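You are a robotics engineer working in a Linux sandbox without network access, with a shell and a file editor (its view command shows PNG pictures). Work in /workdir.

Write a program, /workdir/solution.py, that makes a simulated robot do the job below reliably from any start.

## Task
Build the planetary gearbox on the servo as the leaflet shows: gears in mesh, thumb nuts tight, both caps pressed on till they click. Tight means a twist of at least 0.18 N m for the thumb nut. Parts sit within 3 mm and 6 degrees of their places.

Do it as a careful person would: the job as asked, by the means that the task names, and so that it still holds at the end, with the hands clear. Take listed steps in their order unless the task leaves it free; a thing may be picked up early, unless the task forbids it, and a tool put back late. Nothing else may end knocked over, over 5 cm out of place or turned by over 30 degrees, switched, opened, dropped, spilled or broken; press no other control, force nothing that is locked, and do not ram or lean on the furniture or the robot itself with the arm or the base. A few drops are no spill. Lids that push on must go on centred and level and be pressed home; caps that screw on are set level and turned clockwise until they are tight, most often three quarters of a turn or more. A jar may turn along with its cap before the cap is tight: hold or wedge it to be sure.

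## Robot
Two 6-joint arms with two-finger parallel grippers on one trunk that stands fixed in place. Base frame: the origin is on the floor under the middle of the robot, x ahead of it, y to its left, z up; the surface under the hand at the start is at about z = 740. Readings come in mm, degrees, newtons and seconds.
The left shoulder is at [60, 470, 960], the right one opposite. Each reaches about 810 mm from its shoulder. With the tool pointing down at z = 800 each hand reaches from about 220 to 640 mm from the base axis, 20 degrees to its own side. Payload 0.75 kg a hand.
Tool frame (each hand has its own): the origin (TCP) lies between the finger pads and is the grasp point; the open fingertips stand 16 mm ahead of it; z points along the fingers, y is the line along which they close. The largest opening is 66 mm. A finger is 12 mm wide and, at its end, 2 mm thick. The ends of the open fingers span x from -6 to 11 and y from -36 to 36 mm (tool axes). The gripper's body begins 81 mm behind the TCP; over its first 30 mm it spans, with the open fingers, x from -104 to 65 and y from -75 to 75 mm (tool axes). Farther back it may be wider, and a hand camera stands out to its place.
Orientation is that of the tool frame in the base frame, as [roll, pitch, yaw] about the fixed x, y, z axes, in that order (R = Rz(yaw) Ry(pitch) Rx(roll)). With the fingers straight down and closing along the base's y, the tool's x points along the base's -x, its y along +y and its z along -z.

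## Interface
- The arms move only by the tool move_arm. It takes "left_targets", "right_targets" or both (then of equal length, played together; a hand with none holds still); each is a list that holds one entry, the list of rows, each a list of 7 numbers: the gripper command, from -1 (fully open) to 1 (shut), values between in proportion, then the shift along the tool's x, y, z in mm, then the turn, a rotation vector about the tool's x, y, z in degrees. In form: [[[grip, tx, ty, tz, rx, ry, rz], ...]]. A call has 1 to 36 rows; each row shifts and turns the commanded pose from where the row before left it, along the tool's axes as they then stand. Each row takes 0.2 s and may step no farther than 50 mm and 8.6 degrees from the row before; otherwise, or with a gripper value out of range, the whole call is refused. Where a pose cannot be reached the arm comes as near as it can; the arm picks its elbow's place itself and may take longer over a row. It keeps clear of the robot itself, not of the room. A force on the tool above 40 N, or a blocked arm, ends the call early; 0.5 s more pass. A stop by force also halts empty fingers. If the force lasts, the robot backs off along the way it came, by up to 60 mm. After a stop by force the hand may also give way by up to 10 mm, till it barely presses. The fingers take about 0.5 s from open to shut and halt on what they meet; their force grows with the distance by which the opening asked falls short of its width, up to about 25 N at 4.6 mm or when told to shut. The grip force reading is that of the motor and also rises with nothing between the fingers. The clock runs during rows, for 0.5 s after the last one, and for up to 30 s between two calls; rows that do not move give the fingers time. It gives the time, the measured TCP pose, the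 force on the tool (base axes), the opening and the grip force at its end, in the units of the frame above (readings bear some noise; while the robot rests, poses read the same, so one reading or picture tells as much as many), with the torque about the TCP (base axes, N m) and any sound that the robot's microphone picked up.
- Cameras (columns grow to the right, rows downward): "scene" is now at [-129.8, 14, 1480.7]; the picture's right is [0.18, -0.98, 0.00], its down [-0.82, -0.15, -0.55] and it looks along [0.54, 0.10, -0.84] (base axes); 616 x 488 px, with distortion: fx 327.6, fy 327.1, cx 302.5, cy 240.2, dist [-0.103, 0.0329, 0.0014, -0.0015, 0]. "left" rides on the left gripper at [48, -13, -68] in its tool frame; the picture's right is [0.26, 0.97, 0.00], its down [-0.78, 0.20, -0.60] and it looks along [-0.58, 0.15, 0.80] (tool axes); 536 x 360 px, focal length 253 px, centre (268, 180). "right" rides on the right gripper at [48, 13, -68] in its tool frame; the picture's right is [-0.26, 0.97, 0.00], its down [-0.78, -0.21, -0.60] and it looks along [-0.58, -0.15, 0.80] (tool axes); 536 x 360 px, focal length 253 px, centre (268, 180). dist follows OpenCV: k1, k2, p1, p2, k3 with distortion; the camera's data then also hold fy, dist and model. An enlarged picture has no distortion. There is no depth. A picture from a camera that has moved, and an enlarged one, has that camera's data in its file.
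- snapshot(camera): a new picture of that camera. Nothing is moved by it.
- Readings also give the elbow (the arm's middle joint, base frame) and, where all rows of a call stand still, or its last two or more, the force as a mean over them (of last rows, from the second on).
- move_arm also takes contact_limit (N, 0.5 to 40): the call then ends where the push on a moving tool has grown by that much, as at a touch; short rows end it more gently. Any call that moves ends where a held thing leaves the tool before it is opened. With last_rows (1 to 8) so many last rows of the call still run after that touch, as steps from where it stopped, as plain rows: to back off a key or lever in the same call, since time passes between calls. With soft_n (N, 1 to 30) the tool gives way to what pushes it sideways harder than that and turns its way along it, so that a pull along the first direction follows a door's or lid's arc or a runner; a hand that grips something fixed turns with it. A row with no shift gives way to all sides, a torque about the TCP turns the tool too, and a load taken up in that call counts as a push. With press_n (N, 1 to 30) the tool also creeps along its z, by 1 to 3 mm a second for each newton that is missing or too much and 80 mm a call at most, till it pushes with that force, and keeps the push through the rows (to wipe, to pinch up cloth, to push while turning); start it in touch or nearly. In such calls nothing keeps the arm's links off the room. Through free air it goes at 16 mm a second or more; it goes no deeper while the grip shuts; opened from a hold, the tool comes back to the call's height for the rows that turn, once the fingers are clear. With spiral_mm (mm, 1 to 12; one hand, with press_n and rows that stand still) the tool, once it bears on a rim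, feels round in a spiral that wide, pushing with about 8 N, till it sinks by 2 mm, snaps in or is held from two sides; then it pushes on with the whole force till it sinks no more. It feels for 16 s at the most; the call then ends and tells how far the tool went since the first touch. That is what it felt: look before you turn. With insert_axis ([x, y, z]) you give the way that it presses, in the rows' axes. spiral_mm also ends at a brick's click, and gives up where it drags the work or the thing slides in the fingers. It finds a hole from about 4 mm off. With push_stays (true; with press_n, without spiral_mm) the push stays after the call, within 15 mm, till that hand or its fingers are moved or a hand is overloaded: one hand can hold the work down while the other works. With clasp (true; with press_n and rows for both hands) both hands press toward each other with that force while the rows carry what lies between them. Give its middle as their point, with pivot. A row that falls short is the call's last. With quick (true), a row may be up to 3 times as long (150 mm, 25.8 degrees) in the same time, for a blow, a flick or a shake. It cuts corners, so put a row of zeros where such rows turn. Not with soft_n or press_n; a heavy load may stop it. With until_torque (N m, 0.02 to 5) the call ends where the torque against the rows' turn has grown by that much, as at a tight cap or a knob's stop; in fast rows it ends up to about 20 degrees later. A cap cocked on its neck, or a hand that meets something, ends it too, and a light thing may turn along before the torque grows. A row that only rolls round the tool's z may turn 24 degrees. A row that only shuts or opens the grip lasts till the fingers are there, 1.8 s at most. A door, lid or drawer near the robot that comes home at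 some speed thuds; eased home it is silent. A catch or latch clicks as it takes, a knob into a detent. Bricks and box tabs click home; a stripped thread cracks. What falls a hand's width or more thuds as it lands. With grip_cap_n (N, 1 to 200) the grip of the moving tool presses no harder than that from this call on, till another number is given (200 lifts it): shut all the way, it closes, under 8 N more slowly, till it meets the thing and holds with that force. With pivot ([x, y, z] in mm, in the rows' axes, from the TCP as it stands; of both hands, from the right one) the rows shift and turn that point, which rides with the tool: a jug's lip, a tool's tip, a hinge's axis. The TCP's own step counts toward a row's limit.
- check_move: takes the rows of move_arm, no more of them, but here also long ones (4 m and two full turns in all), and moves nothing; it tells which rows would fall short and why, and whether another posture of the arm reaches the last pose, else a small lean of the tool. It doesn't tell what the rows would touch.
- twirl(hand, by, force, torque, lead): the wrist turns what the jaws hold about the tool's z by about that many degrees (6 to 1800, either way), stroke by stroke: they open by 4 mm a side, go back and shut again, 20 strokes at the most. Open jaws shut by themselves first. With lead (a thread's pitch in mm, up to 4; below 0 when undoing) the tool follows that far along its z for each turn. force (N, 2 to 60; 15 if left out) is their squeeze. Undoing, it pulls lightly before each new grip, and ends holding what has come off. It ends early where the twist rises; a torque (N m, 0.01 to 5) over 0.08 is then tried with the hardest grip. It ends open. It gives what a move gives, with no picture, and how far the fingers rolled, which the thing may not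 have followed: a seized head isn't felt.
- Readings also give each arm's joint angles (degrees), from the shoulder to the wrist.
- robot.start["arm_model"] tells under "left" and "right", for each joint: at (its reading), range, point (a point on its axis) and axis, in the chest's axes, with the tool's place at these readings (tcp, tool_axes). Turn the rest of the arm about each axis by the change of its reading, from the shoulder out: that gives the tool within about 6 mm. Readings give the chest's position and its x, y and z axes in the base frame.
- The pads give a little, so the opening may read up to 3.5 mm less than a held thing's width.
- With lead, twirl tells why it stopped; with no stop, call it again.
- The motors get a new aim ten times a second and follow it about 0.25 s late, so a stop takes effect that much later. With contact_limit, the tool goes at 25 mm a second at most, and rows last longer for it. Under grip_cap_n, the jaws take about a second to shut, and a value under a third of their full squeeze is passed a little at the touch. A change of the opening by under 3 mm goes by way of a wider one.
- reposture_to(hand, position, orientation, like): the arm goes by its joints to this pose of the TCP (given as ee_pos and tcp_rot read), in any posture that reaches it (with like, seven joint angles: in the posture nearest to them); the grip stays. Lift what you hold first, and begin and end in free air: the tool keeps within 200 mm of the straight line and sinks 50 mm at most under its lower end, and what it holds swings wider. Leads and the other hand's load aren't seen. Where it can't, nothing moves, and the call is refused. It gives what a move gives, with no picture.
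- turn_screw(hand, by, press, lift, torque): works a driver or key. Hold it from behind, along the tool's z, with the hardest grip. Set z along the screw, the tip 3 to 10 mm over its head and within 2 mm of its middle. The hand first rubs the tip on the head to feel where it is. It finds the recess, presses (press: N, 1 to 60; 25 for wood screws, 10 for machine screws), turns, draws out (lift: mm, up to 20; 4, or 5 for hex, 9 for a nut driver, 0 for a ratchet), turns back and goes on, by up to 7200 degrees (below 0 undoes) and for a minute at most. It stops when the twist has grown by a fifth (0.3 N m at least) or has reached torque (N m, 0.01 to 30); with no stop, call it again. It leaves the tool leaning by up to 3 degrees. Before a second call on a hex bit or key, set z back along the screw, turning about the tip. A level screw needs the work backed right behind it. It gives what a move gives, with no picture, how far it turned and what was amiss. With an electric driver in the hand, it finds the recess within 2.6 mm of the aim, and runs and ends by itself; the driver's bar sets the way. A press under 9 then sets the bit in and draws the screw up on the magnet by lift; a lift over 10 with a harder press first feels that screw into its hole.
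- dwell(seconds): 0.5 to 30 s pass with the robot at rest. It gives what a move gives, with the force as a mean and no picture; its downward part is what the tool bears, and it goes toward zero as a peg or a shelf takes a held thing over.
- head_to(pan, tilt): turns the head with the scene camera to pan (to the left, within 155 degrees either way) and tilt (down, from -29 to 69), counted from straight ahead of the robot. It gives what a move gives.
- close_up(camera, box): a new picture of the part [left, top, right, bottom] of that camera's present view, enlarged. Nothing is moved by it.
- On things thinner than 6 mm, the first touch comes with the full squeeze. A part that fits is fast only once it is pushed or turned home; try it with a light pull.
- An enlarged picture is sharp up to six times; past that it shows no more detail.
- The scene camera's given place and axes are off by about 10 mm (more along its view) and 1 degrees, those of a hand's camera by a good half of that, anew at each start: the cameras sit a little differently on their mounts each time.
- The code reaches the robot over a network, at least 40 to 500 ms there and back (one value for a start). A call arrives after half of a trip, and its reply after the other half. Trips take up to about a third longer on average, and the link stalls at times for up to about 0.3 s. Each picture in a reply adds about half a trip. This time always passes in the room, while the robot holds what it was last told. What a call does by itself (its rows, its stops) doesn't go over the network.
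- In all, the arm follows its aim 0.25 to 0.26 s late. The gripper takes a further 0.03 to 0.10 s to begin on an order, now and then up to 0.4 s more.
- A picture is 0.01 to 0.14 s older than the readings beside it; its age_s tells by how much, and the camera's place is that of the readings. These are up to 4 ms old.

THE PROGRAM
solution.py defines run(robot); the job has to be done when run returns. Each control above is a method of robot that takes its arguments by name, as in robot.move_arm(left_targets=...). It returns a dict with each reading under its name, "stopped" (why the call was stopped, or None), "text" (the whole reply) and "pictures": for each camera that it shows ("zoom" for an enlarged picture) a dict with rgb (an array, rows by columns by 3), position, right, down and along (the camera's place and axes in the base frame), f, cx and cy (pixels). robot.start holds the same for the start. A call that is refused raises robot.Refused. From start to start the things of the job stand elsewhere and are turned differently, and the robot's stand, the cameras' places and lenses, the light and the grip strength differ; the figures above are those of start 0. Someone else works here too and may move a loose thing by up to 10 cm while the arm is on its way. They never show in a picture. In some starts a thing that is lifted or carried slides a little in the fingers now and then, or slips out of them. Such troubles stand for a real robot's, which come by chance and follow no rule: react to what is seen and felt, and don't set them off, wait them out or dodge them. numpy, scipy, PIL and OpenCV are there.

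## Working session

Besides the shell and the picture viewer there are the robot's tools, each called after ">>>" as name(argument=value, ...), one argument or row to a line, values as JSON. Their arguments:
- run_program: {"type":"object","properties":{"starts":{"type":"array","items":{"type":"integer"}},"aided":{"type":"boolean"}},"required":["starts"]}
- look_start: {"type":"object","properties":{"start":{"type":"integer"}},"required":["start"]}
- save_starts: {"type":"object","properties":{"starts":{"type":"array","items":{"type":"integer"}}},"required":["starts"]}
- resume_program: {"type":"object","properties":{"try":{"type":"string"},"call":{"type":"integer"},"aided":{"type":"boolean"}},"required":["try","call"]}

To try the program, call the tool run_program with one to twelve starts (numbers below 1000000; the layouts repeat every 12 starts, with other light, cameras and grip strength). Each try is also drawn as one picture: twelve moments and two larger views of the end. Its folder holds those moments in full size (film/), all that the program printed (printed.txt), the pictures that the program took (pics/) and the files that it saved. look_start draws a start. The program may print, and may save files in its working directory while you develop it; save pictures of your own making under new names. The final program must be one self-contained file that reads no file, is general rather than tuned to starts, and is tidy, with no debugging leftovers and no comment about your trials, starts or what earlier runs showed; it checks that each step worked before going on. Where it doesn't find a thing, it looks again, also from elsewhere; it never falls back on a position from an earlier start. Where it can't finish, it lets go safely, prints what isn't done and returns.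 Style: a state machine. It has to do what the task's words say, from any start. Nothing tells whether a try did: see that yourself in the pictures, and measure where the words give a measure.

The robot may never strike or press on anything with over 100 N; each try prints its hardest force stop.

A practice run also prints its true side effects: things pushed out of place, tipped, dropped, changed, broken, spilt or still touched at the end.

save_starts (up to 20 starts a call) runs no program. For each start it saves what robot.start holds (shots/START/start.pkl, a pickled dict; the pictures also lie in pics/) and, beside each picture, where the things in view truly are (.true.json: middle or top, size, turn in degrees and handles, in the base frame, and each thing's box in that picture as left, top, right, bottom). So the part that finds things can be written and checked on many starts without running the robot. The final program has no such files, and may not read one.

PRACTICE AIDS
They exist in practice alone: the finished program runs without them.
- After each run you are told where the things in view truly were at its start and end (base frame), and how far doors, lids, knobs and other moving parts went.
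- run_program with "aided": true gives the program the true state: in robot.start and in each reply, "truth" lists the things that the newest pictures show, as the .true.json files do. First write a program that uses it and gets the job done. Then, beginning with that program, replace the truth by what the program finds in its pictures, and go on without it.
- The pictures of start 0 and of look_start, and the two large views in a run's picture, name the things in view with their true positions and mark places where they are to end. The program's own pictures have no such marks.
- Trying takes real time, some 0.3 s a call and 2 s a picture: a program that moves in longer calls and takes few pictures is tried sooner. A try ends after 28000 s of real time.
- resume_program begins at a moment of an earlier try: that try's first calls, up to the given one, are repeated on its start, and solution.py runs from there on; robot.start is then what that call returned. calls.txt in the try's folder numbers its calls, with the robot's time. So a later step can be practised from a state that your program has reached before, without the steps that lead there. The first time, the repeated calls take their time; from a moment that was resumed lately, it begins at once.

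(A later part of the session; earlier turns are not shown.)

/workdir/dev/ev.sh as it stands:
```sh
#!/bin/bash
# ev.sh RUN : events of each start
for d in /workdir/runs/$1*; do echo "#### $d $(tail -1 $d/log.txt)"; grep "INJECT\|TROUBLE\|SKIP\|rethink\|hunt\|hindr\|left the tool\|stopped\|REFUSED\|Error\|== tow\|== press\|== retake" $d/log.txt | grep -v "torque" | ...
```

```bash
cd /workdir/dev; cat lg.sh; awk '$1>=205 && $1<=284' /workdir/runs/028_start147/log.txt | cut -c1-260; for s in 140 141 142 143 144 145 146 148 149 150 151; do W=130 ./ev.sh 028_start$s; done
```

```text
#!/bin/bash
# lg.sh RUN [from call] [extra pattern to drop]
awk -v a=${2:-0} '$1+0>=a || $1!~/^[0-9]+$/' /workdir/runs/$1/log.txt | grep -v "settle\|==${3:+\\|$3}" | cut -c1-${W:-190}
 206  377.5 load 0.66 0.70 shift [ 0.29 -0.01  0.01 -0.66 -1.58  0.01] pose [ 0.03 -0.01 -1.    0.91  0.19 30.08]
 207  377.5 servo 0.76 0.38 shift [-0.34 -0.36  1.39  0.18 -0.15  0.  ]
 208  380.9    settle [ 0.32 -0.3  -1.2 ] 0.33 [ 0.11 -0.2   0.1  -0.3   0.07  0.45] [-1  1  1  1 -1 -1]
 208  380.9 == lower
 209  383.0 lower planet gear 65.80 0.00 foot [ 0.44 -0.34 65.76] lean 0.02 [ 0.  -0.3  1.3] 19.10
 210  385.2 lower planet gear 56.76 0.00 foot [ 0.34 -0.1  57.58] lean 0.12 [ 0.1 -0.5  0.4] 19.10
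 211  387.3 lower planet gear 48.58 0.00 foot [-0.54  0.55 49.12] lean 0.15 [ 0.2 -0.1  4.9] 19.10
 213  390.8 == check
 214  390.8 servo 0.72 0.54 shift [ 0.21 -0.01  0.75  0.35 -0.19 -0.05]
 215  390.8 seated planet gear 0.65 139.97 0.80 [-0.16  0.29 -0.02] 1.21
 215  390.8 [('gearbox s', [455.0, 160.0, 794.0], 0, 18.0)] [('planet ge', [445.0, 188.0, 809.0], 0, -9.0), ('planet ge', [657.0, 163.0, 760.0], 0, -117.0), ('planet ge', [757.0, 404.0, 751.0], 0, 73.0)]
 215  390.8 == decide
 215  390.8 == pick
 215  390.8 grasp left planet gear [757.52 402.32 748.38] -170.53 -34 11.07 land
 219  405.6 inspect planet gear 0.60 moved [1.25 0.37 0.14] lean 1.00 z -8.71 ('planet ge', [757.0, 404.0, 751.0], 0, 73.0)
 220  408.7    settle [-1.32  0.31 -1.58] 0.20 [ 0.05  0.19 -0.63 -0.13  0.32 -0.02] [-1  1 -1  1  1 -1]
 221  410.7    settle [-1.2   0.08 -1.78] 0.43 [-0.02 -0.13  0.05 -0.04 -0.31  0.21] [-1  1 -1  1  1 -1]
 222  411.8    settle [-1.1   0.08 -1.77] 0.41 [-0.02 -0.14  0.08 -0.04 -0.3   0.21] [-1  1 -1  1  1 -1]
 223  413.0    settle [-1.1   0.18 -1.88] 0.42 [-0.01 -0.16  0.09 -0.04 -0.31  0.22] [-1  1 -1  1  1 -1]
 224  414.1    settle [-0.03 -0.03  0.15] 0.31 [-0.01 -0.18  0.48 -0.11 -0.5   0.35] [-1  1 -1  1  1 -1]
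 225  415.5 gripped 0.00 21.90 [ 0.19  0.06 -0.09  0.07 -0.18  0.22]
 226  416.9 TROUBLE the fingers missed the planet gear
 226  416.9 == recover
 231  423.2 == survey
 234  431.3 track servo 0.79 1.00 [-0.41 -0.48 -1.11  0.11 -0.11  0.25]
 235  431.3 board 0.93 1.00 [544.02 121.11 746.18] 0.45
 241  431.3 survey cover[610. -63. 756.] 0.95; encoder[329. -28. 745.] 0.91; magnet [511. 430. 753.] 0.90; spacer [346. 304. 752.] 0.85; thumb n[349. 232. 744.] 0.76; planet [852. 408. 748.] 0.73; thumb n[ 434. -174.  753.] 0.66; planet [659. 161. 757.] 0.65; 
 241  431.3 == decide
 241  431.3 == pick
 241  431.3 grasp left planet gear [658.86 161.4  757.42] -27.25 24 4.46 land
 244  444.4 inspect planet gear 0.69 moved [ 0.27 -0.21  0.11] lean 0.61 z 0.28 ('planet ge', [657.0, 163.0, 760.0], 0, -117.0)
 245  447.1    settle [ 1.35 -1.5   0.83] 0.38 [-0.1  -0.23  0.52  0.17  0.07 -0.1 ] [-1  1 -1  1 -1 -1]
 246  448.6    settle [-1.13 -0.54 -2.11] 0.34 [-0.07 -0.2   0.07 -0.06 -0.12  0.18] [-1 -1  1  1 -1 -1]
 247  450.4    settle [ 1.49 -0.67 -1.42] 0.14 [ 0.02 -0.84  1.42 -0.07 -0.58 -0.07] [-1  1 -1 -1 -1  1]
 248  452.1    settle [ 0.24  0.25 -1.94] 0.20 [ 0.05 -0.47  0.62 -0.09 -0.34  0.05] [-1 -1  1 -1 -1  1]
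 249  453.2    settle [-0.46  0.68 -0.09] 0.07 [ 0.06  0.32 -0.68 -0.1   0.39  0.09] [-1 -1  1 -1 -1  1]
 250  454.6 gripped 18.90 28.00 [ 0.72  1.12 -0.9  -0.21  0.09 -0.26]
 251  456.9 == land
 251  456.9 landing 4.22 [590.   300.   746.24] [ 17.52  40.21  88.41   5.36  28.71 -16.94]
 254  460.8 load 0.65 0.71 shift [ 0.41 -0.01 -0.02 -0.22 -0.17  0.91] pose [-0.4  -0.01 -0.92 10.11  0.22 31.36]
 255  462.8    settle [-0.48 -0.3  -0.25] 0.21 [ 0.   -0.02  0.02 -0.21 -0.14  0.3 ] [ 1  1 -1  1 -1 -1]
 256  464.6 put down [-1.21 -0.2   0.25  0.08  0.02  0.08] [-2.1  1.5  3.3]
 258  468.1 == decide
 258  468.1 == pick
 258  468.1 grasp left planet gear [590.   300.   757.24] -17.76 0 0.18 line_up
 261  471.2 inspect planet gear 0.65 moved [1.05 0.31 1.16] lean 0.83 z 1.16 ('planet ge', [589.0, 302.0, 760.0], 0, -116.0)
 262  474.0    settle [-0.9  -0.02 -0.79] 0.41 [-0.07 -0.03 -0.11  0.1  -0.04  0.25] [ 1  1  1  1 -1 -1]
 263  475.9    settle [-1.16  0.41 -1.27] 0.27 [-0.01 -0.06 -0.14  0.05 -0.06  0.03] [-1  1  1  1 -1  1]
 264  477.1    settle [-0.06  0.1  -1.34] 0.18 [ 0.02 -0.07 -0.13 -0.04  0.24 -0.13] [-1  1 -1  1 -1  1]
 265  478.4    settle [-1.59  0.57 -1.25] 0.40 [ 0.03 -0.05 -0.15 -0.06 -0.17 -0.08] [-1 -1  1  1 -1  1]
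 266  479.6    settle [ 3.08 -0.43  3.7 ] 0.77 [ 0.11  0.24  0.27 -0.16  0.19 -0.11] [-1 -1 -1  1 -1  1]
 267  481.3    settle [-1.02  0.77 -3.31] 0.37 [ 0.11 -0.17 -0.33 -0.18  0.34 -0.11] [ 1  1  1  1 -1  1]
 268  482.9    settle [-0.63 -0.53  1.07] 0.21 [-0.04  0.31 -0.41 -0.08  0.21 -0.17] [ 1 -1  1  1 -1  1]
 269  484.2 gripped 18.90 28.20 [ 0.67 -1.71 -1.76  0.06 -0.03 -0.14]
 270  486.6 == line_up
 273  495.2 load 0.61 0.72 shift [ 0.3  -0.01  0.12  0.06 -0.78  0.  ] pose [ 0.01  0.   -1.    0.86 -0.03 32.4 ]
 274  495.2 servo 0.80 0.37 shift [-0.17  0.24  1.57  0.17 -0.02  0.24]
 275  499.0    settle [-0.35 -0.32 -0.58] 0.37 [ 0.07 -0.17  0.19 -0.31 -0.21  0.3 ] [ 1  1  1 -1 -1  1]
 275  499.0 == lower
 276  501.1 lower planet gear 66.41 0.00 foot [-0.58  0.33 66.05] lean 0.12 [0.1 0.4 1. ] 18.90
 277  503.3 lower planet gear 57.05 0.00 foot [-1.11  0.28 57.7 ] lean 0.05 [ 0.8 -0.5  2.3] 18.90
 278  505.4 lower planet gear 48.70 0.00 foot [ 0.01  0.39 48.81] lean 0.04 [-0.1 -0.3  5.1] 18.90
 280  509.1 == check
 281  509.1 servo 0.73 0.53 shift [ 0.16  0.19  0.53  0.17 -0.12 -0.01]
 282  509.1 seated planet gear 0.65 140.62 0.75 [0.51 0.08 0.07] 0.94
 282  509.1 [('gearbox s', [455.0, 160.0, 794.0], 0, 18.0)] [('planet ge', [446.0, 188.0, 809.0], 0, -12.0), ('planet ge', [435.0, 139.0, 809.0], 0, 129.0), ('planet ge', [853.0, 410.0, 751.0], 0, 73.0)]
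 282  509.1 == decide
 282  509.1 hindrances planet gear [852.35 408.14 748.35] [] False
 282  509.1 TROUBLE the planet gear cannot be brought within reach
 282  509.1 == recover
#### /workdir/runs/028_start140  863 1533.8 real 3711 s, cpu 183 s
416  >> move_arm stopped in row 8 (right hand): the held thing left the tool; the commanded pose is now the measured one
416  TROUBLE the right arm was stopped on its way
820  TROUBLE the encoder cap is not on its post
838  hunt 0.79 229.90 [513.45 130.08 839.9 ] 1.23 []
842  hunt 0.82 246.25 [514.24 131.5 839.57] 1.46 []
#### /workdir/runs/028_start141  904 1929.9 real 3648 s, cpu 174 s
225  rethink the planet gear lies otherwise than it seemed
388  TROUBLE the spacer sleeve is not on its post
406  hunt 0.22 12.21 [454.72 256.21 840.09] 86.15 [('spacer sl', [325.0, 136.0, 748.0], 90, -26.0), ('spacer sl', [678.0, 93.0, 76
410  hunt 0.48 52.43 [464.6 253.2 794.66] 30.00 [('spacer sl', [325.0, 136.0, 748.0], 90, -26.0), ('spacer sl', [678.0, 93.0, 764.
413  rethink the spacer sleeve lies otherwise than it seemed
467  hunt 0.28 19.52 [453.06 252.25 779.81] 85.71 [('spacer sl', [325.0, 136.0, 748.0], 90, -26.0), ('spacer sl', [392.0, 217.0, 8
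471  hunt 0.52 61.61 [465.06 253.72 790.27] 24.23 [('spacer sl', [325.0, 136.0, 748.0], 90, -26.0), ('spacer sl', [392.0, 217.0, 8
474  rethink the spacer sleeve lies otherwise than it seemed
#### /workdir/runs/028_start142  934 1715.1 real 3382 s, cpu 174 s
90  >> move_arm stopped in row 23 (left hand): the held thing left the tool; the commanded pose is now the measured one
392  TROUBLE the magnet cap is not on its post
410  hunt 0.87 140.36 [463.51 181.9 836.29] 1.98 [('magnet ca', [463.0, 181.0, 837.0], 0, -79.0)]
414  hunt 0.85 134.35 [462.47 182.09 836.71] 4.08 [('magnet ca', [463.0, 181.0, 837.0], 0, -79.0)]
435  == press
923  == press
#### /workdir/runs/028_start143 1057 1863.2 real 4096 s, cpu 186 s
224  rethink the planet gear lies otherwise than it seemed
367  == press
487  TROUBLE the cover does not go on
511  TROUBLE the cover does not go on
548  TROUBLE the cover does not go on
570  TROUBLE the cover does not go on
592  TROUBLE the cover does not go on
923  TROUBLE the encoder cap is not where it was seen
#### /workdir/runs/028_start144  808 1406.6 real 2978 s, cpu 125 s
304  == press
797  == press
#### /workdir/runs/028_start145  921 1666.7 real 4088 s, cpu 159 s
53  TROUBLE the planet gear is not where it was seen
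#### /workdir/runs/028_start146  892 1588.4 real 3569 s, cpu 138 s
222  rethink the planet gear lies otherwise than it seemed
233  TROUBLE the left hand is held off its aim
259  TROUBLE the left hand is held off its aim
825  rethink the encoder cap lies otherwise than it seemed
#### /workdir/runs/028_start148  888 1513.4 real 3563 s, cpu 138 s
67  rethink the spacer sleeve lies otherwise than it seemed
81  >> move_arm stopped in row 2 (left hand): the force on the tool passed its limit at 40 N (the readings are from after the stop
81  TROUBLE the left arm was stopped on its way
109  >> move_arm stopped in row 8 (right hand): the force on the tool passed its limit at 40 N (the readings are from after the st
109  TROUBLE the right arm was stopped on its way
262  rethink the planet gear lies otherwise than it seemed
377  == press
493  hindrances cover [618.9 -51.44 757.51] ['thumb nut'] False
#### /workdir/runs/028_start149  998 2037.3 real 3909 s, cpu 228 s
100  TROUBLE the flanged bush is not where it was seen
361  TROUBLE the spacer sleeve is not on its post
380  hunt 0.70 114.35 [390.62 187.69 795.13] 0.52 [('spacer sl', [494.0, 241.0, 808.0], 0, 162.0), ('spacer sl', [396.0, 191.0, 80
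384  hunt 0.71 113.43 [394.44 194.28 802.46] 1.33 [('spacer sl', [494.0, 241.0, 808.0], 0, 162.0), ('spacer sl', [396.0, 191.0, 80
409  TROUBLE the spacer sleeve is not on its post
428  hunt 0.68 109.24 [390.92 189.16 798.33] 0.41 [('spacer sl', [494.0, 241.0, 808.0], 0, 162.0), ('spacer sl', [395.0, 191.0, 80
432  hunt 0.70 110.35 [393.46 194.75 802.36] 1.35 [('spacer sl', [494.0, 241.0, 808.0], 0, 162.0), ('spacer sl', [395.0, 191.0, 80
456  TROUBLE the spacer sleeve is not on its post
475  hunt 0.70 113.71 [390.11 189.16 797.71] 0.44 [('spacer sl', [494.0, 241.0, 808.0], 0, 162.0), ('spacer sl', [395.0, 191.0, 80
479  hunt 0.64 91.34 [393.66 194.7 802.61] 0.95 [('spacer sl', [494.0, 241.0, 808.0], 0, 162.0), ('spacer sl', [395.0, 191.0, 808.
482  rethink the spacer sleeve lies otherwise than it seemed
612  TROUBLE the thumb nut does not catch its thread
930  rethink the encoder cap lies otherwise than it seemed
#### /workdir/runs/028_start150  888 1497.3 real 3099 s, cpu 137 s
53  TROUBLE the planet gear is not where it was seen
279  >> move_arm stopped in row 3 (left hand): the held thing left the tool; the commanded pose is now the measured one
279  TROUBLE the left arm was stopped on its way
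330  == press
#### /workdir/runs/028_start151  928 1627.5 real 4022 s, cpu 148 s
210  hindrances flanged bush [680.17 64.77 757.87] [] False
210  == tow
315  rethink the planet gear lies otherwise than it seemed
439  == retake
743  rethink the thumb nut lies otherwise than it seemed
```

```bash
cd /workdir/dev; f(){ awk -v a=$2 -v b=$3 '$1>=a && $1<=b' /workdir/runs/028_start$1/log.txt | grep -v "settle\|survey\|board\|track" | sed 's/  */ /g' | cut -c1-${4:-170}; echo; }; f 140 812 863; f 142 383 440; f 149 352 362;  f 149 384 410; f 149 482 510
```

```text
 812 1429.2 load 0.71 0.81 shift [-0.32 0.11 -0.18 0.01 0.22 0.08] pose [-0. 0. -1. 0.92 0.11 19.89]
 813 1429.2 servo 0.49 0.44 shift [-0.13 -0.37 0.29 0.49 -0.09 -0.21]
 814 1434.6 == lower
 815 1436.6 lower encoder cap 90.58 0.00 foot [ 0.4 0.55 89.95] lean 0.14 [1.1 0.2 0.8] 42.70
 816 1438.4 >> move_arm heard: snap
 816 1438.4 lower encoder cap 82.00 0.00 foot [-0.22 0.08 86.31] lean 0.13 [-3.2 2.8 9.4] 42.70
 818 1441.8 == check
 819 1441.8 servo 0.41 0.70 shift [ 0.35 0.67 -0.13 0.25 0.11 0.21]
 820 1441.8 seated encoder cap 0.29 -4.02 0.92 [ 0.69 -0.18 -1.44] 1.09
 820 1441.8 [('gearbox s', [513.0, 131.0, 794.0], 0, -99.0)] []
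 820 1441.8 TROUBLE the encoder cap is not on its post
 820 1441.8 == recover
 824 1450.3 == search
 837 1464.4 servo 0.44 0.85 shift [-0.72 -0.02 -0.3 0.66 0.2 0.47]
 838 1464.4 hunt 0.79 229.90 [513.45 130.08 839.9 ] 1.23 []
 841 1481.4 servo 0.44 0.88 shift [ 0.27 0.02 0.03 0.04 -0.22 -0.15]
 842 1481.4 hunt 0.82 246.25 [514.24 131.5 839.57] 1.46 []
 842 1481.4 == decide
 842 1481.4 == pick
 842 1481.4 grasp left encoder cap [514.24 131.5 839.57] -36.71 0 1.38 line_up
 845 1498.7 inspect encoder cap 0.79 moved [-1.22 -0.79 -0.88] lean 0.19 z 85.66
 848 1504.1 gripped 42.70 29.90 [ 0.4 -0. 0.89 -0.01 0.19 -0.06]
 849 1506.3 >> move_arm heard: pop
 850 1507.3 == line_up
 853 1510.8 load 0.77 0.83 shift [-0.07 0.16 -0.68 0.28 -0.08 0.11] pose [ 0. 0.01 -1. 0.92 0.09 25.94]
 854 1510.8 servo 0.50 0.45 shift [-0.16 -0.4 0.17 0.44 -0.07 -0.52]
 855 1516.8 == lower
 856 1519.1 lower encoder cap 89.40 0.00 foot [ 0.02 -0.27 88.62] lean 0.08 [ 0. -0.2 -0.3] 42.60
 857 1520.9 >> move_arm heard: snap
 857 1520.9 lower encoder cap 82.00 0.00 foot [-0.08 -0.35 86.5 ] lean 0.21 [-3.5 2.9 11.4] 42.60
 859 1524.3 == check
 860 1524.3 servo 0.43 0.73 shift [ 0.49 0.22 -0.33 0.4 0. 0.22]
 861 1524.3 seated encoder cap 0.78 223.91 0.97 [ 0.11 -0.09 -0.67] 0.51
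 861 1524.3 [('gearbox s', [513.0, 131.0, 794.0], 0, -99.0)] []
 861 1524.3 == decide
 861 1524.3 == finish
 863 1533.8 real 3711 s, cpu 183 s

 386 700.4 == lower
 387 702.5 lower magnet cap 84.40 0.00 foot [ 0.29 0. 84.18] lean 0.16 [-0.3 -0.7 0.6] 17.00
 388 704.4 lower magnet cap 77.00 0.00 foot [ 0.81 -0.46 80.9 ] lean 0.14 [-1.6 0.9 7.6] 17.00
 390 708.0 == check
 391 708.0 servo 0.66 0.87 shift [ 0.03 -0.04 0.95 0.28 0.06 -0.04]
 392 708.0 seated magnet cap 0.38 18.38 1.00 [-0.24 0.17 -3.75] 0.67
 392 708.0 [('gearbox s', [463.0, 181.0, 794.0], 0, -89.0)] [('magnet ca', [463.0, 181.0, 837.0], 0, -79.0)]
 392 708.0 TROUBLE the magnet cap is not on its post
 392 708.0 == recover
 396 714.6 == search
 409 732.9 servo 0.64 0.87 shift [-0.31 0.17 0.93 -0. 0.16 0.18]
 410 732.9 hunt 0.87 140.36 [463.51 181.9 836.29] 1.98 [('magnet ca', [463.0, 181.0, 837.0], 0, -79.0)]
 413 747.6 servo 0.63 0.89 shift [ 0.46 0.33 0.96 0.23 0.19 -0.09]
 414 747.6 hunt 0.85 134.35 [462.47 182.09 836.71] 4.08 [('magnet ca', [463.0, 181.0, 837.0], 0, -79.0)]
 414 747.6 == decide
 414 747.6 == pick
 414 747.6 grasp left magnet cap [463.51 181.9 836.29] -35.52 0 0.20 line_up
 417 760.8 inspect magnet cap 0.88 moved [-0.3 0.92 0.81] lean 0.73 z 83.48 ('magnet ca', [463.0, 181.0, 837.0], 0, -79.0)
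 420 766.6 gripped 16.70 32.90 [-0.02 0.21 1. -0.04 0.18 0.01]
 422 769.8 == line_up
 425 773.4 load 0.79 0.66 shift [-0.96 0.2 0.85 -0.28 0.92 0.19] pose [-0.01 -0. -1. 0.67 0.26 24.13]
 426 773.4 servo 0.69 0.78 shift [-0.21 -0.48 1.27 0.25 0.1 -0.02]
 429 780.3 == lower
 430 782.4 lower magnet cap 84.91 0.00 foot [ 0.26 0.2 84.19] lean 0.21 [ 0.1 -0.6 1.1] 16.70
 431 784.3 lower magnet cap 77.00 0.00 foot [ 0.88 -0.48 80.92] lean 0.08 [-1. 0.7 9.6] 16.70
 433 787.8 == check
 434 787.8 servo 0.66 0.88 shift [-0.35 0.41 0.44 0.27 0.16 -0.12]
 435 787.8 seated magnet cap 0.75 109.80 1.00 [-0.27 0.28 0.13] 0.48
 435 787.8 [('gearbox s', [463.0, 181.0, 794.0], 0, -89.0)] [('magnet ca', [463.0, 181.0, 837.0], 0, -103.0)]
 435 787.8 == press
 439 797.2 >> move_arm heard: snap

 352 711.6 lower spacer sleeve 80.77 0.00 foot [-0.12 0.87 81.16] lean 0.08 [-0.3 -0.7 2.4] 13.50
 353 713.9 lower spacer sleeve 72.16 0.00 foot [ 1.01 0.61 73.32] lean 0.07 [ 1.2 -0.3 1.4] 13.50
 354 716.2 lower spacer sleeve 64.32 0.00 foot [ 1.16 0.36 65.39] lean 0.10 [0.4 0.7 1.3] 13.50
 355 718.5 lower spacer sleeve 56.39 0.00 foot [ 1.57 0.56 57.48] lean 0.38 [ 0.9 -0.8 1.2] 13.50
 356 720.8 lower spacer sleeve 48.48 0.00 foot [ 1.78 0.91 49.76] lean 0.41 [ 2.2 -1. 1.5] 13.50
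 357 723.1 lower spacer sleeve 40.76 0.00 foot [ 1.9 1.02 42.35] lean 0.37 [ 1.6 -0.9 3.2] 13.50
 359 726.5 == check
 360 726.5 servo 0.60 0.52 shift [-0.36 -0.29 0.89 0.1 0.21 0.75]
 361 726.5 seated spacer sleeve 0.29 -3.04 0.52 [ 0.13 0.09 -0.58] 0.55
 361 726.5 [('gearbox s', [459.0, 187.0, 794.0], 0, -93.0)] [('spacer sl', [494.0, 241.0, 808.0], 0, 162.0), ('spacer sl', [396.0, 191.0, 808.0], 0, 134.0), ('spacer sl',
 361 726.5 TROUBLE the spacer sleeve is not on its post
 361 726.5 == recover

 384 775.3 hunt 0.71 113.43 [394.44 194.28 802.46] 1.33 [('spacer sl', [494.0, 241.0, 808.0], 0, 162.0), ('spacer sl', [396.0, 191.0, 808.0], 0, 134.0), ('spacer sl', [49
 384 775.3 == decide
 384 775.3 == pick
 384 775.3 grasp left spacer sleeve [394.44 194.28 802.46] -39.48 0 0.58 line_up
 387 792.3 inspect spacer sleeve 0.68 moved [ 1.34 -1.58 0.72] lean 0.25 z 42.67 ('spacer sl', [396.0, 191.0, 808.0], 0, 134.0)
 390 799.3 gripped 13.90 33.20 [ 0.56 -0.41 -0.13 -0.03 -0.21 -0.27]
 393 804.4 == line_up
 396 808.6 load 0.76 0.65 shift [ 0.22 0.27 -0.91 -0.1 -0.6 0.17] pose [ 0.01 -0. -1. 1. 0.33 39.72]
 397 808.6 servo 0.66 0.43 shift [ 0.53 1. 1.71 -0.01 0.45 -0.48]
 399 815.7 == lower
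 400 818.0 lower spacer sleeve 81.64 0.00 foot [-0.24 0.3 82.51] lean 0.39 [-0.3 -0.4 3.6] 13.90
 401 820.3 lower spacer sleeve 73.51 0.00 foot [-0.12 0.48 72.71] lean 0.06 [ 1. -0.5 0.6] 13.90
 402 822.6 lower spacer sleeve 63.71 0.00 foot [ 0.1 0.44 63.29] lean 0.20 [ 0. -0.2 1.2] 13.90
 403 824.9 lower spacer sleeve 54.29 0.00 foot [ 0.12 0.37 54.27] lean 0.24 [0.1 0.1 1.8] 13.90
 404 827.1 lower spacer sleeve 45.27 0.00 foot [-0.09 0.42 45.35] lean 0.21 [1.1 0.5 0.8] 13.90
 405 829.0 lower spacer sleeve 40.50 0.00 foot [ 0.14 0.39 41.94] lean 0.28 [-0.8 1.3 9.3] 13.90
 407 833.5 == check
 408 833.5 servo 0.60 0.53 shift [-0.2 -0.97 1.03 -0.02 0.29 0.58]
 409 833.5 seated spacer sleeve 0.41 29.96 0.46 [-0.56 0.7 -0.19] 0.48
 409 833.5 [('gearbox s', [459.0, 187.0, 794.0], 0, -93.0)] [('spacer sl', [494.0, 241.0, 808.0], 0, 162.0), ('spacer sl', [395.0, 191.0, 808.0], 0, 172.0), ('spacer sl',
 409 833.5 TROUBLE the spacer sleeve is not on its post
 409 833.5 == recover

 482 1005.0 inspect spacer sleeve 0.62 moved [4.16 4.85 6.7 ] lean 0.71 z 43.90 ('spacer sl', [395.0, 191.0, 808.0], 0, -152.0)
 482 1005.0 rethink the spacer sleeve lies otherwise than it seemed
 482 1005.0 == decide
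 482 1005.0 == pick
 482 1005.0 grasp left spacer sleeve [394.28 194.2 804.41] -39.51 0 0.09 line_up
 485 1011.2 inspect spacer sleeve 0.66 moved [ 0.95 -2.02 -3.4 ] lean 1.49 z 40.51 ('spacer sl', [395.0, 191.0, 808.0], 0, -152.0)
 488 1018.1 gripped 13.90 33.00 [-0.28 0. 0.94 0.11 -0.22 0.24]
 491 1023.2 == line_up
 494 1027.5 load 0.77 0.62 shift [ 0.22 0.31 -2.97 -0.16 -0.36 0.37] pose [ 0. -0. -1. 1.98 0.4 36.6 ]
 495 1027.5 servo 0.64 0.42 shift [ 0.29 0.66 1.62 -0.11 0.44 -0.16]
 496 1032.9 == lower
 497 1035.2 lower spacer sleeve 80.83 0.00 foot [ 0.02 0.16 81.31] lean 0.27 [ 0. -0.7 1.5] 13.90
 498 1037.4 lower spacer sleeve 72.31 0.00 foot [-0.02 0.08 72.88] lean 0.24 [ 0.3 -0.6 2. ] 13.90
 499 1039.7 lower spacer sleeve 63.88 0.00 foot [-0.04 0.5 63.41] lean 0.20 [ 0.2 -0.6 1.1] 13.90
 500 1042.0 lower spacer sleeve 54.41 0.00 foot [ 0.28 -0.1 55.27] lean 0.11 [ 1.1 -0.4 0.9] 13.90
 501 1044.3 lower spacer sleeve 46.27 0.00 foot [-0.15 0.04 46.64] lean 0.25 [1. 0. 1.2] 13.90
 502 1046.4 lower spacer sleeve 40.50 0.00 foot [ 0.17 -0.11 41.93] lean 0.31 [0.6 0.2 7.2] 13.90
 504 1050.8 == check
 505 1050.8 servo 0.60 0.52 shift [-0.4 -0.49 1.03 -0. 0.3 0.52]
 506 1050.8 seated spacer sleeve 0.57 61.94 0.47 [-0.2 0.13 -1.82] 0.84
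 506 1050.8 [('gearbox s', [459.0, 187.0, 794.0], 0, -93.0)] [('spacer sl', [494.0, 241.0, 808.0], 0, 162.0), ('spacer sl', [395.0, 191.0, 808.0], 0, -115.0), ('spacer sl
 506 1050.8 == decide
 506 1050.8 == pick
 506 1050.8 grasp right spacer sleeve [497.88 -44.88 759.96] 44.15 12 2.00 land
```

```bash
cd /workdir/dev; ls /workdir/runs/028_start{140,142,149,141}/dbg/*seated.jpg | awk -F/ '{print $4,$6}' | tr '\n' ' '; cat dm.py; grep -h "seated" /workdir/runs/028_start*/log.txt | sed 's/  */ /g' | awk '{k=$4; s=($4=="cover")?$5:$6; a[k]=a[k]" "s} END{for(k in a) print k,a[k]}'
```

```text
028_start140 0111_seated.jpg 028_start140 0133_seated.jpg 028_start140 0155_seated.jpg 028_start140 0202_seated.jpg 028_start140 0226_seated.jpg 028_start140 0249_seated.jpg 028_start140 0283_seated.jpg 028_start140 0305_seated.jpg 028_start140 0323_seated.jpg 028_start140 0344_seated.jpg 028_start140 0369_seated.jpg 028_start140 0407_seated.jpg 028_start140 0468_seated.jpg 028_start140 0556_seated.jpg 028_start140 0639_seated.jpg 028_start140 0748_seated.jpg 028_start140 0820_seated.jpg 028_start140 0861_seated.jpg 028_start141 0126_seated.jpg 028_start141 0146_seated.jpg 028_start141 0165_seated.jpg 028_start141 0202_seated.jpg 028_start141 0222_seated.jpg 028_start141 0245_seated.jpg 028_start141 0278_seated.jpg 028_start141 0303_seated.jpg 028_start141 0323_seated.jpg 028_start141 0346_seated.jpg 028_start141 0388_seated.jpg 028_start141 0453_seated.jpg 028_start141 0518_seated.jpg 028_start141 0559_seated.jpg 028_start141 0641_seated.jpg 028_start141 0731_seated.jpg 028_start141 0834_seated.jpg 028_start141 0902_seated.jpg 028_start142 0156_seated.jpg 028_start142 0178_seated.jpg 028_start142 0217_seated.jpg 028_start142 0251_seated.jpg 028_start142 0276_seated.jpg 028_start142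 0310_seated.jpg 028_start142 0346_seated.jpg 028_start142 0371_seated.jpg 028_start142 0392_seated.jpg 028_start142 0435_seated.jpg 028_start142 0444_seated.jpg 028_start142 0465_seated.jpg 028_start142 0488_seated.jpg 028_start142 0530_seated.jpg 028_start142 0572_seated.jpg 028_start142 0654_seated.jpg 028_start142 0755_seated.jpg 028_start142 0857_seated.jpg 028_start142 0923_seated.jpg 028_start142 0932_seated.jpg 028_start149 0097_seated.jpg 028_start149 0133_seated.jpg 028_start149 0155_seated.jpg 028_start149 0193_seated.jpg 028_start149 0214_seated.jpg 028_start149 0235_seated.jpg 028_start149 0258_seated.jpg 028_start149 0295_seated.jpg 028_start149 0315_seated.jpg 028_start149 0339_seated.jpg 028_start149 0361_seated.jpg 028_start149 0409_seated.jpg 028_start149 0456_seated.jpg 028_start149 0506_seated.jpg 028_start149 0548_seated.jpg 028_start149 0588_seated.jpg 028_start149 0704_seated.jpg 028_start149 0813_seated.jpg 028_start149 0925_seated.jpg 028_start149 0996_seated.jpg import sys,glob
from mont import *
fs=[f for a in sys.argv[3:] for f in sorted(glob.glob('/workdir/runs/'+a))]; print(len(fs))
mont([cv2.imread(f) for f in fs[:30]],int(sys.argv[1]),scale=float(sys.argv[2]))
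spacer  0.58 0.81 0.73 0.81 0.31 0.67 0.83 0.83 0.69 0.84 0.81 0.69 0.84 0.89 0.78 0.84 0.84 0.66 0.81 0.86 0.72 0.82 0.84 0.64 0.87 0.78 0.29 0.41 0.41 0.57 0.81 0.72 0.86 0.88 0.79 0.45 0.80 0.81
encoder  0.29 0.78 0.84 0.79 0.80 0.82 0.81 0.81 0.81 0.83 0.84 0.79 0.74 0.82
magnet  0.64 0.75 0.38 0.75 0.82 0.72 0.84 0.76 0.84 0.74 0.79 0.75 0.79 0.77 0.77 0.81 0.76
ring  0.87 0.88 0.89 0.87 0.84 0.82 0.87 0.89 0.85 0.84 0.89 0.89
thumb  0.57 0.41 0.11 0.10 0.67 0.60 0.65 0.70 0.63 0.09 0.27 0.62 0.65 0.74 0.65 0.69 0.68 0.59 0.70 0.71 0.69 0.28 0.71 0.62 0.61 0.67 0.62 0.72 0.62 0.69 0.31 0.17 0.68
flanged  0.58 0.60 0.66 0.70 0.67 0.74 0.67 0.66 0.71 0.68 0.64 0.72 0.75 0.73 0.77 0.67 0.69 0.76 0.70 0.72 0.77 0.71 0.78 0.79 0.73 0.67 0.75 0.67 0.80 0.69 0.72 0.76 0.72 0.68 0.76 0.74
sun  0.68 0.70 0.68 0.70 0.76 0.71 0.72 0.67 0.64 0.71 0.68
planet  0.59 0.52 0.62 0.65 0.62 0.58 0.66 0.64 0.62 0.67 0.65 0.57 0.68 0.66 0.64 0.67 0.66 0.57 0.68 0.65 0.63 0.65 0.65 0.64 0.63 0.59 0.64 0.61 0.50 0.63 0.64 0.69 0.64 0.64 0.63
cover  0.78 0.83 0.87 0.85 0.85 0.82 0.86 0.81 0.83 0.83 0.82
```

```bash
cd /workdir/dev; grep -n "seated thumb" /workdir/runs/028_start*/log.txt | sed 's/  */ /g' | awk '$7<0.45' | cut -c15-150; python3 dm.py 4 0.8 '028_start140/dbg/08[12][09]_se*.jpg' '028_start142/dbg/039[12]_se*.jpg' '028_start149/dbg/036[01]_se*.jpg' '028_start149/dbg/040[89]_se*.jpg' '028_start141/dbg/038[78]_se*.jpg' '028_start140/dbg/0639_se*.jpg' '028_start140/dbg/0638_se*.jpg'
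```

```text
028_start140/log.txt:508: 639 1118.8 seated thumb nut 0.41 33.65 0.41 [-0.43 0.09 -2.14] 0.60
028_start140/log.txt:581: 748 1306.5 seated thumb nut 0.11 -56.63 0.56 [0.1 0.12 6.11] 0.14
028_start141/log.txt:522: 641 1387.6 seated thumb nut 0.10 -59.78 0.53 [-0.11 -0.35 -1.5 ] 0.03
028_start143/log.txt:584: 716 1284.1 seated thumb nut 0.09 -62.46 0.49 [-0.26 -0.01 -1.15] 0.21
028_start143/log.txt:643: 807 1429.0 seated thumb nut 0.27 -10.30 0.53 [-0.92 0.65 -0.49] 0.56
028_start148/log.txt:516: 635 1071.3 seated thumb nut 0.28 -4.74 0.84 [-1.17 0.68 -1.69] 1.01
028_start151/log.txt:520: 628 1093.6 seated thumb nut 0.31 3.91 0.93 [-0.44 1.23 -1.07] 0.87
028_start151/log.txt:592: 738 1279.5 seated thumb nut 0.17 -38.40 0.23 [-0.24 0.3 -1.41] 0.14
12
```

View /tmp/m.png

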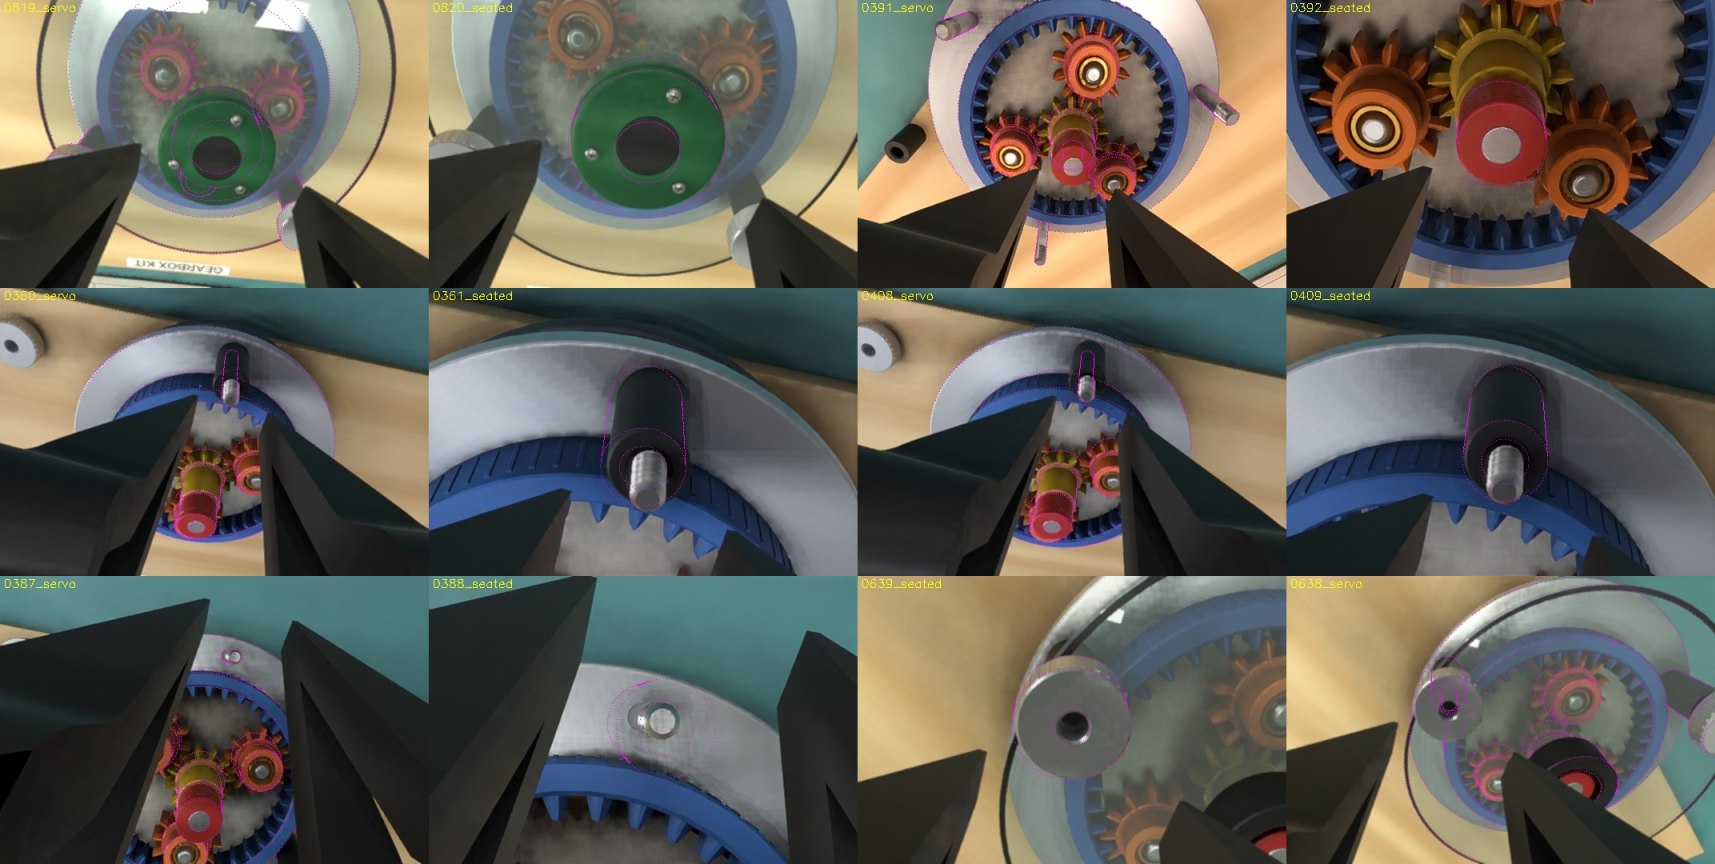

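```bash
cd /workdir/dev; cat src/20_vision.py; cat t_clip.py | head -20
```

```text
# ---------------------------------------------------------------- fitting models to pictures

class Shape:
    """Upright bodies of revolution, given as (x, y, profile).

    A profile runs upward round the outside. Its rows hold radius, height and the weights of three
    kinds of edge: the rim as an outline, the rim as a crease, and the flank that starts there.
    """

    def __init__(self, bodies, blockers=(), spacing=0.8):
        self.bodies = [(np.array([x, y, 0.0]), np.array(profile, float)) for x, y, profile in bodies]
        self.solids = [(x, y, min(a[0], b[0]), a[1], b[1]) for x, y, profile in bodies
                       for a, b in zip(profile, profile[1:]) if b[1] > a[1] + 0.5 and min(a[0], b[0]) > 0.5]
        self.solids += list(blockers)
        self.spacing = spacing

    def edges(self, eye):
        """Points, tangents and weights of the edges that an eye at this place sees."""
        found = []
        for centre, profile in self.bodies:
            found += self._lathe(centre, profile, eye - centre)
        points, tangents, weights = (np.concatenate(part) for part in zip(*found))
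        keep = weights > 0
        keep[keep] = ~hidden(points[keep], eye, self.solids)
        return points[keep], tangents[keep], weights[keep]

    def _lathe(self, centre, profile, eye):
        runs = np.diff(profile[:, :2], axis=0)
        normals = runs[:, ::-1] * [1, -1] / norm(runs, axis=1)[:, None]
        for k, (r, z, outline, crease, flank) in enumerate(profile[:-1]):
            if k and (outline or crease):
                count = int(np.clip(2 * np.pi * r / self.spacing, 24, 240))
                angle = np.arange(count) * 2 * np.pi / count
                cos, sin = np.cos(angle), np.sin(angle)
                out, up = eye[0] * cos + eye[1] * sin - r, eye[2] - z
                before, after = (n[0] * out + n[1] * up > 0 for n in normals[k - 1:k + 1])
                convex = runs[k - 1, 0] * runs[k, 1] > runs[k - 1, 1] * runs[k, 0]
                yield (centre + np.c_[r * cos, r * sin, np.full(count, z)], np.c_[-sin, cos, 0 * sin],
                       np.where(before & after, crease, outline * convex * (before ^ after)))
            if flank:
                grazing = (r - normals[k, 1] * (eye[2] - z) / normals[k, 0]) / np.hypot(*eye[:2])
                length = norm(runs[k])
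                share = np.linspace(0, 1, int(length / self.spacing) + 4)[1:-1, None]
                for side in (-1, 1) if abs(grazing) < 1 else ():
                    angle = np.arctan2(eye[1], eye[0]) + side * np.arccos(grazing)
                    spread = np.array([[np.cos(angle), np.sin(angle), 0], [0, 0, 1]])
                    yield (centre + (profile[k, :2] + share * runs[k]) @ spread,
                           np.tile(runs[k] @ spread / length, (len(share), 1)), np.full(len(share), flank))


def hidden(points, eye, solids, skin=0.25):
    """Which points lie behind one of the upright cylinders (x, y, radius, bottom, top)."""
    if not len(solids):
        return np.zeros(len(points), bool)
    x, y, radius, bottom, top = np.array(solids, float).T[:, :, None]
    ray = eye - points
    dx, dy = points[:, 0] - x, points[:, 1] - y
    a = ray[:, 0] ** 2 + ray[:, 1] ** 2
    b = dx * ray[:, 0] + dy * ray[:, 1]
    root = b * b - a * (dx * dx + dy * dy - (radius - skin) ** 2)
    half = np.sqrt(np.maximum(root, 0))
    low, high = (bottom + skin - points[:, 2]) / ray[:, 2], (top - skin - points[:, 2]) / ray[:, 2]
    enter = np.maximum(np.maximum((-b - half) / a, np.minimum(low, high)), 0)
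    leave = np.minimum((-b + half) / a, np.maximum(low, high))
    return ((root > 0) & (leave > enter)).any(axis=0)


def disc(radius):
    return cv2.getStructuringElement(cv2.MORPH_ELLIPSE, (2 * int(radius) + 1,) * 2)


def drum(*rims):
    """Points round level circles, each given as (radius, height)."""
    return np.array([[*polar(radius, angle), height] for radius, height in rims for angle in range(0, 360, 15)])


class View:
    """A picture without distortion, the camera's pose (`eye`) and the colour that grey has in it."""

    def __init__(self, picture, eye, grey):
        self.rgb, self.eye, self.grey = picture["rgb"], eye, grey
        self.f = picture["f"]
        self.centre = np.array([picture["cx"], picture["cy"]])
        self.size = np.array(self.rgb.shape[1::-1])
        self.tone = np.log(cv2.GaussianBlur(self.rgb.astype(np.float32), (0, 0), 0.8) + 18)
        self.free = np.ones(self.rgb.shape[:2], np.uint8)
        self._slopes, self._hsv, self._masks = None, None, {}

    def project(self, points):
        return points[:, :2] / points[:, 2:] * self.f + self.centre

    def pixels(self, points):
        """Where points of the base frame show."""
        return self.project(place(inv(self.eye), points))

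    def meet(self, pixel, height):
        """The point at a given height that a pixel shows."""
        ray = self.eye[:3, :3] @ np.r_[(pixel - self.centre) / self.f, 1]
        return self.eye[:3, 3] + ray * (height - self.eye[2, 3]) / min(ray[2], -0.05)

    def coloured(self, colour):
        """The mask of pixels within one of some sets of ranges of hue, saturation and brightness."""
        if self._hsv is None:
            smooth = cv2.GaussianBlur(self.rgb.astype(np.float32), (0, 0), 0.7)
            self._hsv = cv2.cvtColor(smooth / self.grey.astype(np.float32), cv2.COLOR_RGB2HSV)
            self._hsv[self._hsv[:, :, 0] > 320, 0] -= 360
        if colour not in self._masks:
            self._masks[colour] = np.bitwise_or.reduce([cv2.inRange(self._hsv, *ranges.T) for ranges in np.reshape(colour, (-1, 3, 2))]) // 255
        return self._masks[colour]

    def patch(self, points):
        """The mask of the convex patch that these points (camera axes) cover."""
        ahead, behind = points[points[:, 2] >= 10], points[points[:, 2] < 10, None]
        if not len(ahead):
            return np.zeros_like(self.free)
        cuts = ahead + (behind - ahead) * (ahead[:, 2:] - 10) / (ahead[:, 2:] - behind[:, :, 2:])
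        hull = cv2.convexHull(self.project(np.vstack([ahead, *cuts])).astype(np.int32))
        return cv2.fillConvexPoly(np.zeros_like(self.free), hull, 1)

    def blank(self, points, margin=3):
        """Leaves out the patch that these points cover."""
        self.free[cv2.dilate(self.patch(points), disc(margin)) > 0] = 0
        self._slopes = None

    def usable(self, pixels):
        inside = ((pixels > 2) & (pixels < self.size - 3)).all(axis=1)
        u, v = np.clip(pixels, 0, self.size - 1).astype(int).T
        return inside & (self.free[v, u] > 0)

    def trace(self, shape, pose):
        """The shape's edges at a pose: model points, pixels, normals in the picture, weights."""
        points, tangents, weights = shape.edges(inv(pose)[:3, 3])
        pixels = self.project(place(pose, points))
        along = self.project(place(pose, points + 0.01 * tangents)) - pixels
        normals = along[:, ::-1] * [1, -1] / norm(along, axis=1)[:, None]
        return points, pixels, normals, weights

    def steps(self, pixels, normals, reach):
        """Places and strengths (0 to 1) of the colour steps along each normal."""
        offsets = np.arange(-reach - 1.5, reach + 1.6, 0.5)
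        line = pixels[:, None] + offsets[:, None] * normals[:, None]
        across = 1.5 * normals[:, None, ::-1] * [1, -1]
        tone = sum(cv2.remap(self.tone, (line + k * across).astype(np.float32), None, cv2.INTER_LINEAR,
                             borderMode=cv2.BORDER_REPLICATE) for k in (-1, 0, 1)) / 3
        slope = norm(tone[:, 4:] - tone[:, :-4], axis=2) / 2
        left, mid, right = slope[:, :-2], slope[:, 1:-1], slope[:, 2:]
        peak = (mid >= left) & (mid > right)
        where = offsets[3:-3] + 0.25 * (left - right) / np.where(peak, left - 2 * mid + right, -1)
        return where, peak * mid ** 2 / (mid ** 2 + EDGE_SLOPE ** 2)

    def slopes(self):
        """Edge strength at half size for eight directions of the normal."""
        if self._slopes is None:
            small = cv2.resize(self.tone, None, fx=0.5, fy=0.5, interpolation=cv2.INTER_AREA)
            gx, gy = (cv2.Sobel(small, cv2.CV_32F, *order, scale=1 / 16) for order in ((1, 0), (0, 1)))
            xx, xy, yy = ((a * b).sum(axis=2) for a, b in ((gx, gx), (gx, gy), (gy, gy)))
            power = xx + yy
            strength = power / (power + EDGE_SLOPE ** 2) * self.free[::2, ::2]
            maps = []
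            for angle in np.arange(8) * np.pi / 8:
                c, s = np.cos(angle), np.sin(angle)
                share = (c * c * xx + 2 * c * s * xy + s * s * yy) / (power + 1e-9)
                maps.append(cv2.GaussianBlur((strength * share ** 4).astype(np.float32), (0, 0), 1.0))
            self._slopes = np.array(maps)
        return self._slopes

    def focus(self, colour, margin):
        """Lets searches start only from edges within so many pixels of a colour."""
        self._slopes = self.slopes() * cv2.dilate(self.coloured(colour), disc(margin))[::2, ::2]

    def slide(self, pixels, normals, weights, reach):
        """Edge score of an outline for every shift of up to `reach` pixels, in steps of two."""
        half = int(reach / 2) + 1
        maps = self.slopes()
        bins = np.round(np.arctan2(normals[:, 1], normals[:, 0]) * 8 / np.pi).astype(int) % 8
        corners = np.round((pixels - 0.5) / 2).astype(int) - half
        score = np.zeros((2 * half + 1, 2 * half + 1), np.float32)
        for (u, v), direction, weight in zip(corners.tolist(), bins.tolist(), weights.tolist()):
            if min(u, v) > -2 * half:
                window = maps[direction, max(v, 0):v + 2 * half + 1, max(u, 0):u + 2 * half + 1]
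                score[max(-v, 0):, max(-u, 0):][:window.shape[0], :window.shape[1]] += weight * window
        return score / weights.sum(), half


def camera_pose(picture):
    u, _, v = np.linalg.svd(np.array([picture["right"], picture["down"], picture["along"]]).T)
    return frame(picture["position"], u @ v)


class Camera:
    """One of the robot's cameras."""

    def __init__(self, robot, name, picture):
        self.robot, self.name = robot, name
        self.focal, self.centre = picture["f"], np.array([picture["cx"], picture["cy"]])
        self.size = np.array(picture["rgb"].shape[1::-1])
        self.grey = np.full(3, 180.0)

    def look(self, eye, point=None, radius=0.0):
        """The whole picture, or a close-up that holds a ball round a point."""
        middle, half = self.size / 2, self.size / 2
        if point is not None:
            x, y, z = place(inv(eye), point)
            half = half * np.clip(2 * radius * self.focal / max(z, 1) / self.size[1], 1 / 6, 1)
            middle = np.clip(np.array([x, y]) / max(z, 1) * self.focal + self.centre, half, self.size - half)
        box = [*map(float, middle - half), *map(float, middle + half)]
        return View(self.robot.close_up(camera=self.name, box=box)["pictures"]["zoom"], eye, self.grey)


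def pixel_jacobian(view, pose, points):
    """How the pixels of model points move with a small motion of the model: (points, 2, 6)."""
    seen = place(pose, points)
    lens = np.zeros((len(points), 2, 3))
    lens[:, 0, 0] = lens[:, 1, 1] = 1
    lens[:, :, 2] = -seen[:, :2] / seen[:, 2:]
    shift = lens * (view.f / seen[:, 2])[:, None, None] @ pose[:3, :3]
    return np.concatenate([shift, np.radians(np.cross(points[:, None], shift))], axis=2)


class Fit:
    """A model's pose in the camera's axes and how surely it is known (`info`).

    `share` of the model's edges are in view, `score` of those are found, and `evidence` sums up for and against.
    """

    def __init__(self, pose, score, share, evidence, info):
        self.pose, self.score, self.share, self.evidence, self.info = pose, score, share, evidence, info


def refine(sights, pose, prior, spread, widths=(4, 3, 2, 1.5, 1, 1)):
    """Draws a model onto the edges near it, in pairs (view, shape). `spread` is the prior pose's covariance."""
    stiffness = inv(spread)
    fit = Fit(pose, 0.0, 0.0, 0.0, np.zeros((6, 6)))
    for width in widths:
        rows, offsets, strengths, weights, total = [], [], [], [], 0
        for view, shape in sights:
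            points, pixels, normals, weight = view.trace(shape, pose)
            keep = view.usable(pixels)
            total += weight.sum()
            if keep.any():
                where, strength = view.steps(pixels[keep], normals[keep], int(2.5 * width + 1))
                rows.append(np.einsum("ni,nij->nj", normals[keep], pixel_jacobian(view, pose, points[keep])))
                offsets.append(where), strengths.append(strength), weights.append(weight[keep])
        if not rows:
            return fit
        rows, offsets, strengths, weights = map(np.concatenate, (rows, offsets, strengths, weights))
        step, pull = np.zeros(6), stiffness @ gap(pose, prior)
        for _ in range(4):
            miss = offsets - (rows @ step)[:, None]
            odds = strengths * np.exp(-0.5 * (miss / width) ** 2)
            trust = weights / (odds.sum(axis=1) + 0.15) / (EDGE_NOISE * width) ** 2
            info = (rows.T * (trust * odds.sum(axis=1))) @ rows
            step = np.linalg.solve(info + stiffness, rows.T @ (trust * (odds * offsets).sum(axis=1)) + pull)
        pose = pose @ nudge(step)
        found = weights @ odds.max(axis=1)
        fit = Fit(pose, found / weights.sum(), weights.sum() / total, found - 0.3 * weights.sum(), info)
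    return fit


def search(view, shape, poses, spread, reach, keep=3):
    """Finds a model up to `reach` mm across the view from one of the poses. Best fit first."""
    stiffness = inv(spread)
    leads = []
    for pose in poses:
        points, pixels, normals, weights = view.trace(shape, pose)
        pick = slice(None, None, max(1, len(points) // 250))
        score, half = view.slide(pixels[pick], normals[pick], weights[pick], reach * view.f / pose[2, 3])
        peaks = np.argwhere(score == cv2.dilate(score, np.ones((5, 5))))
        for v, u in peaks[np.argsort(-score[tuple(peaks.T)])[:keep]]:
            leads.append((score[v, u], pose, 2.0 * (np.array([u, v]) - half), points[pick]))
    fits = []
    for _, prior, shift, points in sorted(leads, key=lambda lead: -lead[0])[:keep]:
        pose, goal = prior, view.project(place(prior, points)) + shift
        for _ in range(2):
            rows = pixel_jacobian(view, pose, points).reshape(-1, 6) / np.sqrt(len(points))
            miss = (goal - view.project(place(pose, points))).ravel() / np.sqrt(len(points))
            pose = pose @ nudge(np.linalg.solve(rows.T @ rows + stiffness, rows.T @ miss + stiffness @ gap(pose, prior)))
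        fits.append(refine([(view, shape)], pose, prior, spread))
    return sorted(fits, key=lambda fit: -fit.evidence)
import glob,pickle,sys
from lib import *
from mont import mont
KN={k.name:k for k in KINDS}
def getview(f):
    d=pickle.load(open(f,'rb')); rgb=cv2.imdecode(d['png'],1); v=View(dict(rgb=rgb,f=d['f'],cx=d['centre'][0],cy=d['centre'][1]),d['eye'],np.full(3,180.))
    v.free&=np.unpackbits(d['free'])[:rgb.shape[0]*rgb.shape[1]].reshape(rgb.shape[:2]); return v,d
if __name__=='__main__':
  ims=[]
  for f in sorted(glob.glob('/workdir/runs/025_start130/dbg/*servo.pkl'))[:8]:
    v,d=getview(f); sh=servo_shape([(KN[k],p) for k,p in d['mounted']]); sp=doubt([3,3,1,.4,.4,1.5])
    a=fit_servo(v,[d['prior']],sh,sp,6)
    clip=(v.rgb.min(axis=2)>=250); print(f[-14:],'clip %.2f'%clip.mean(),np.percentile(v.rgb.reshape(-1,3),[50,75,90,99],axis=0).T.ravel(),'score %.2f share %.2f'%(a.score,a.share))
    ims.append(overlay(v,[(sh,a.pose)]))
  mont(ims,3,scale=.9)
```

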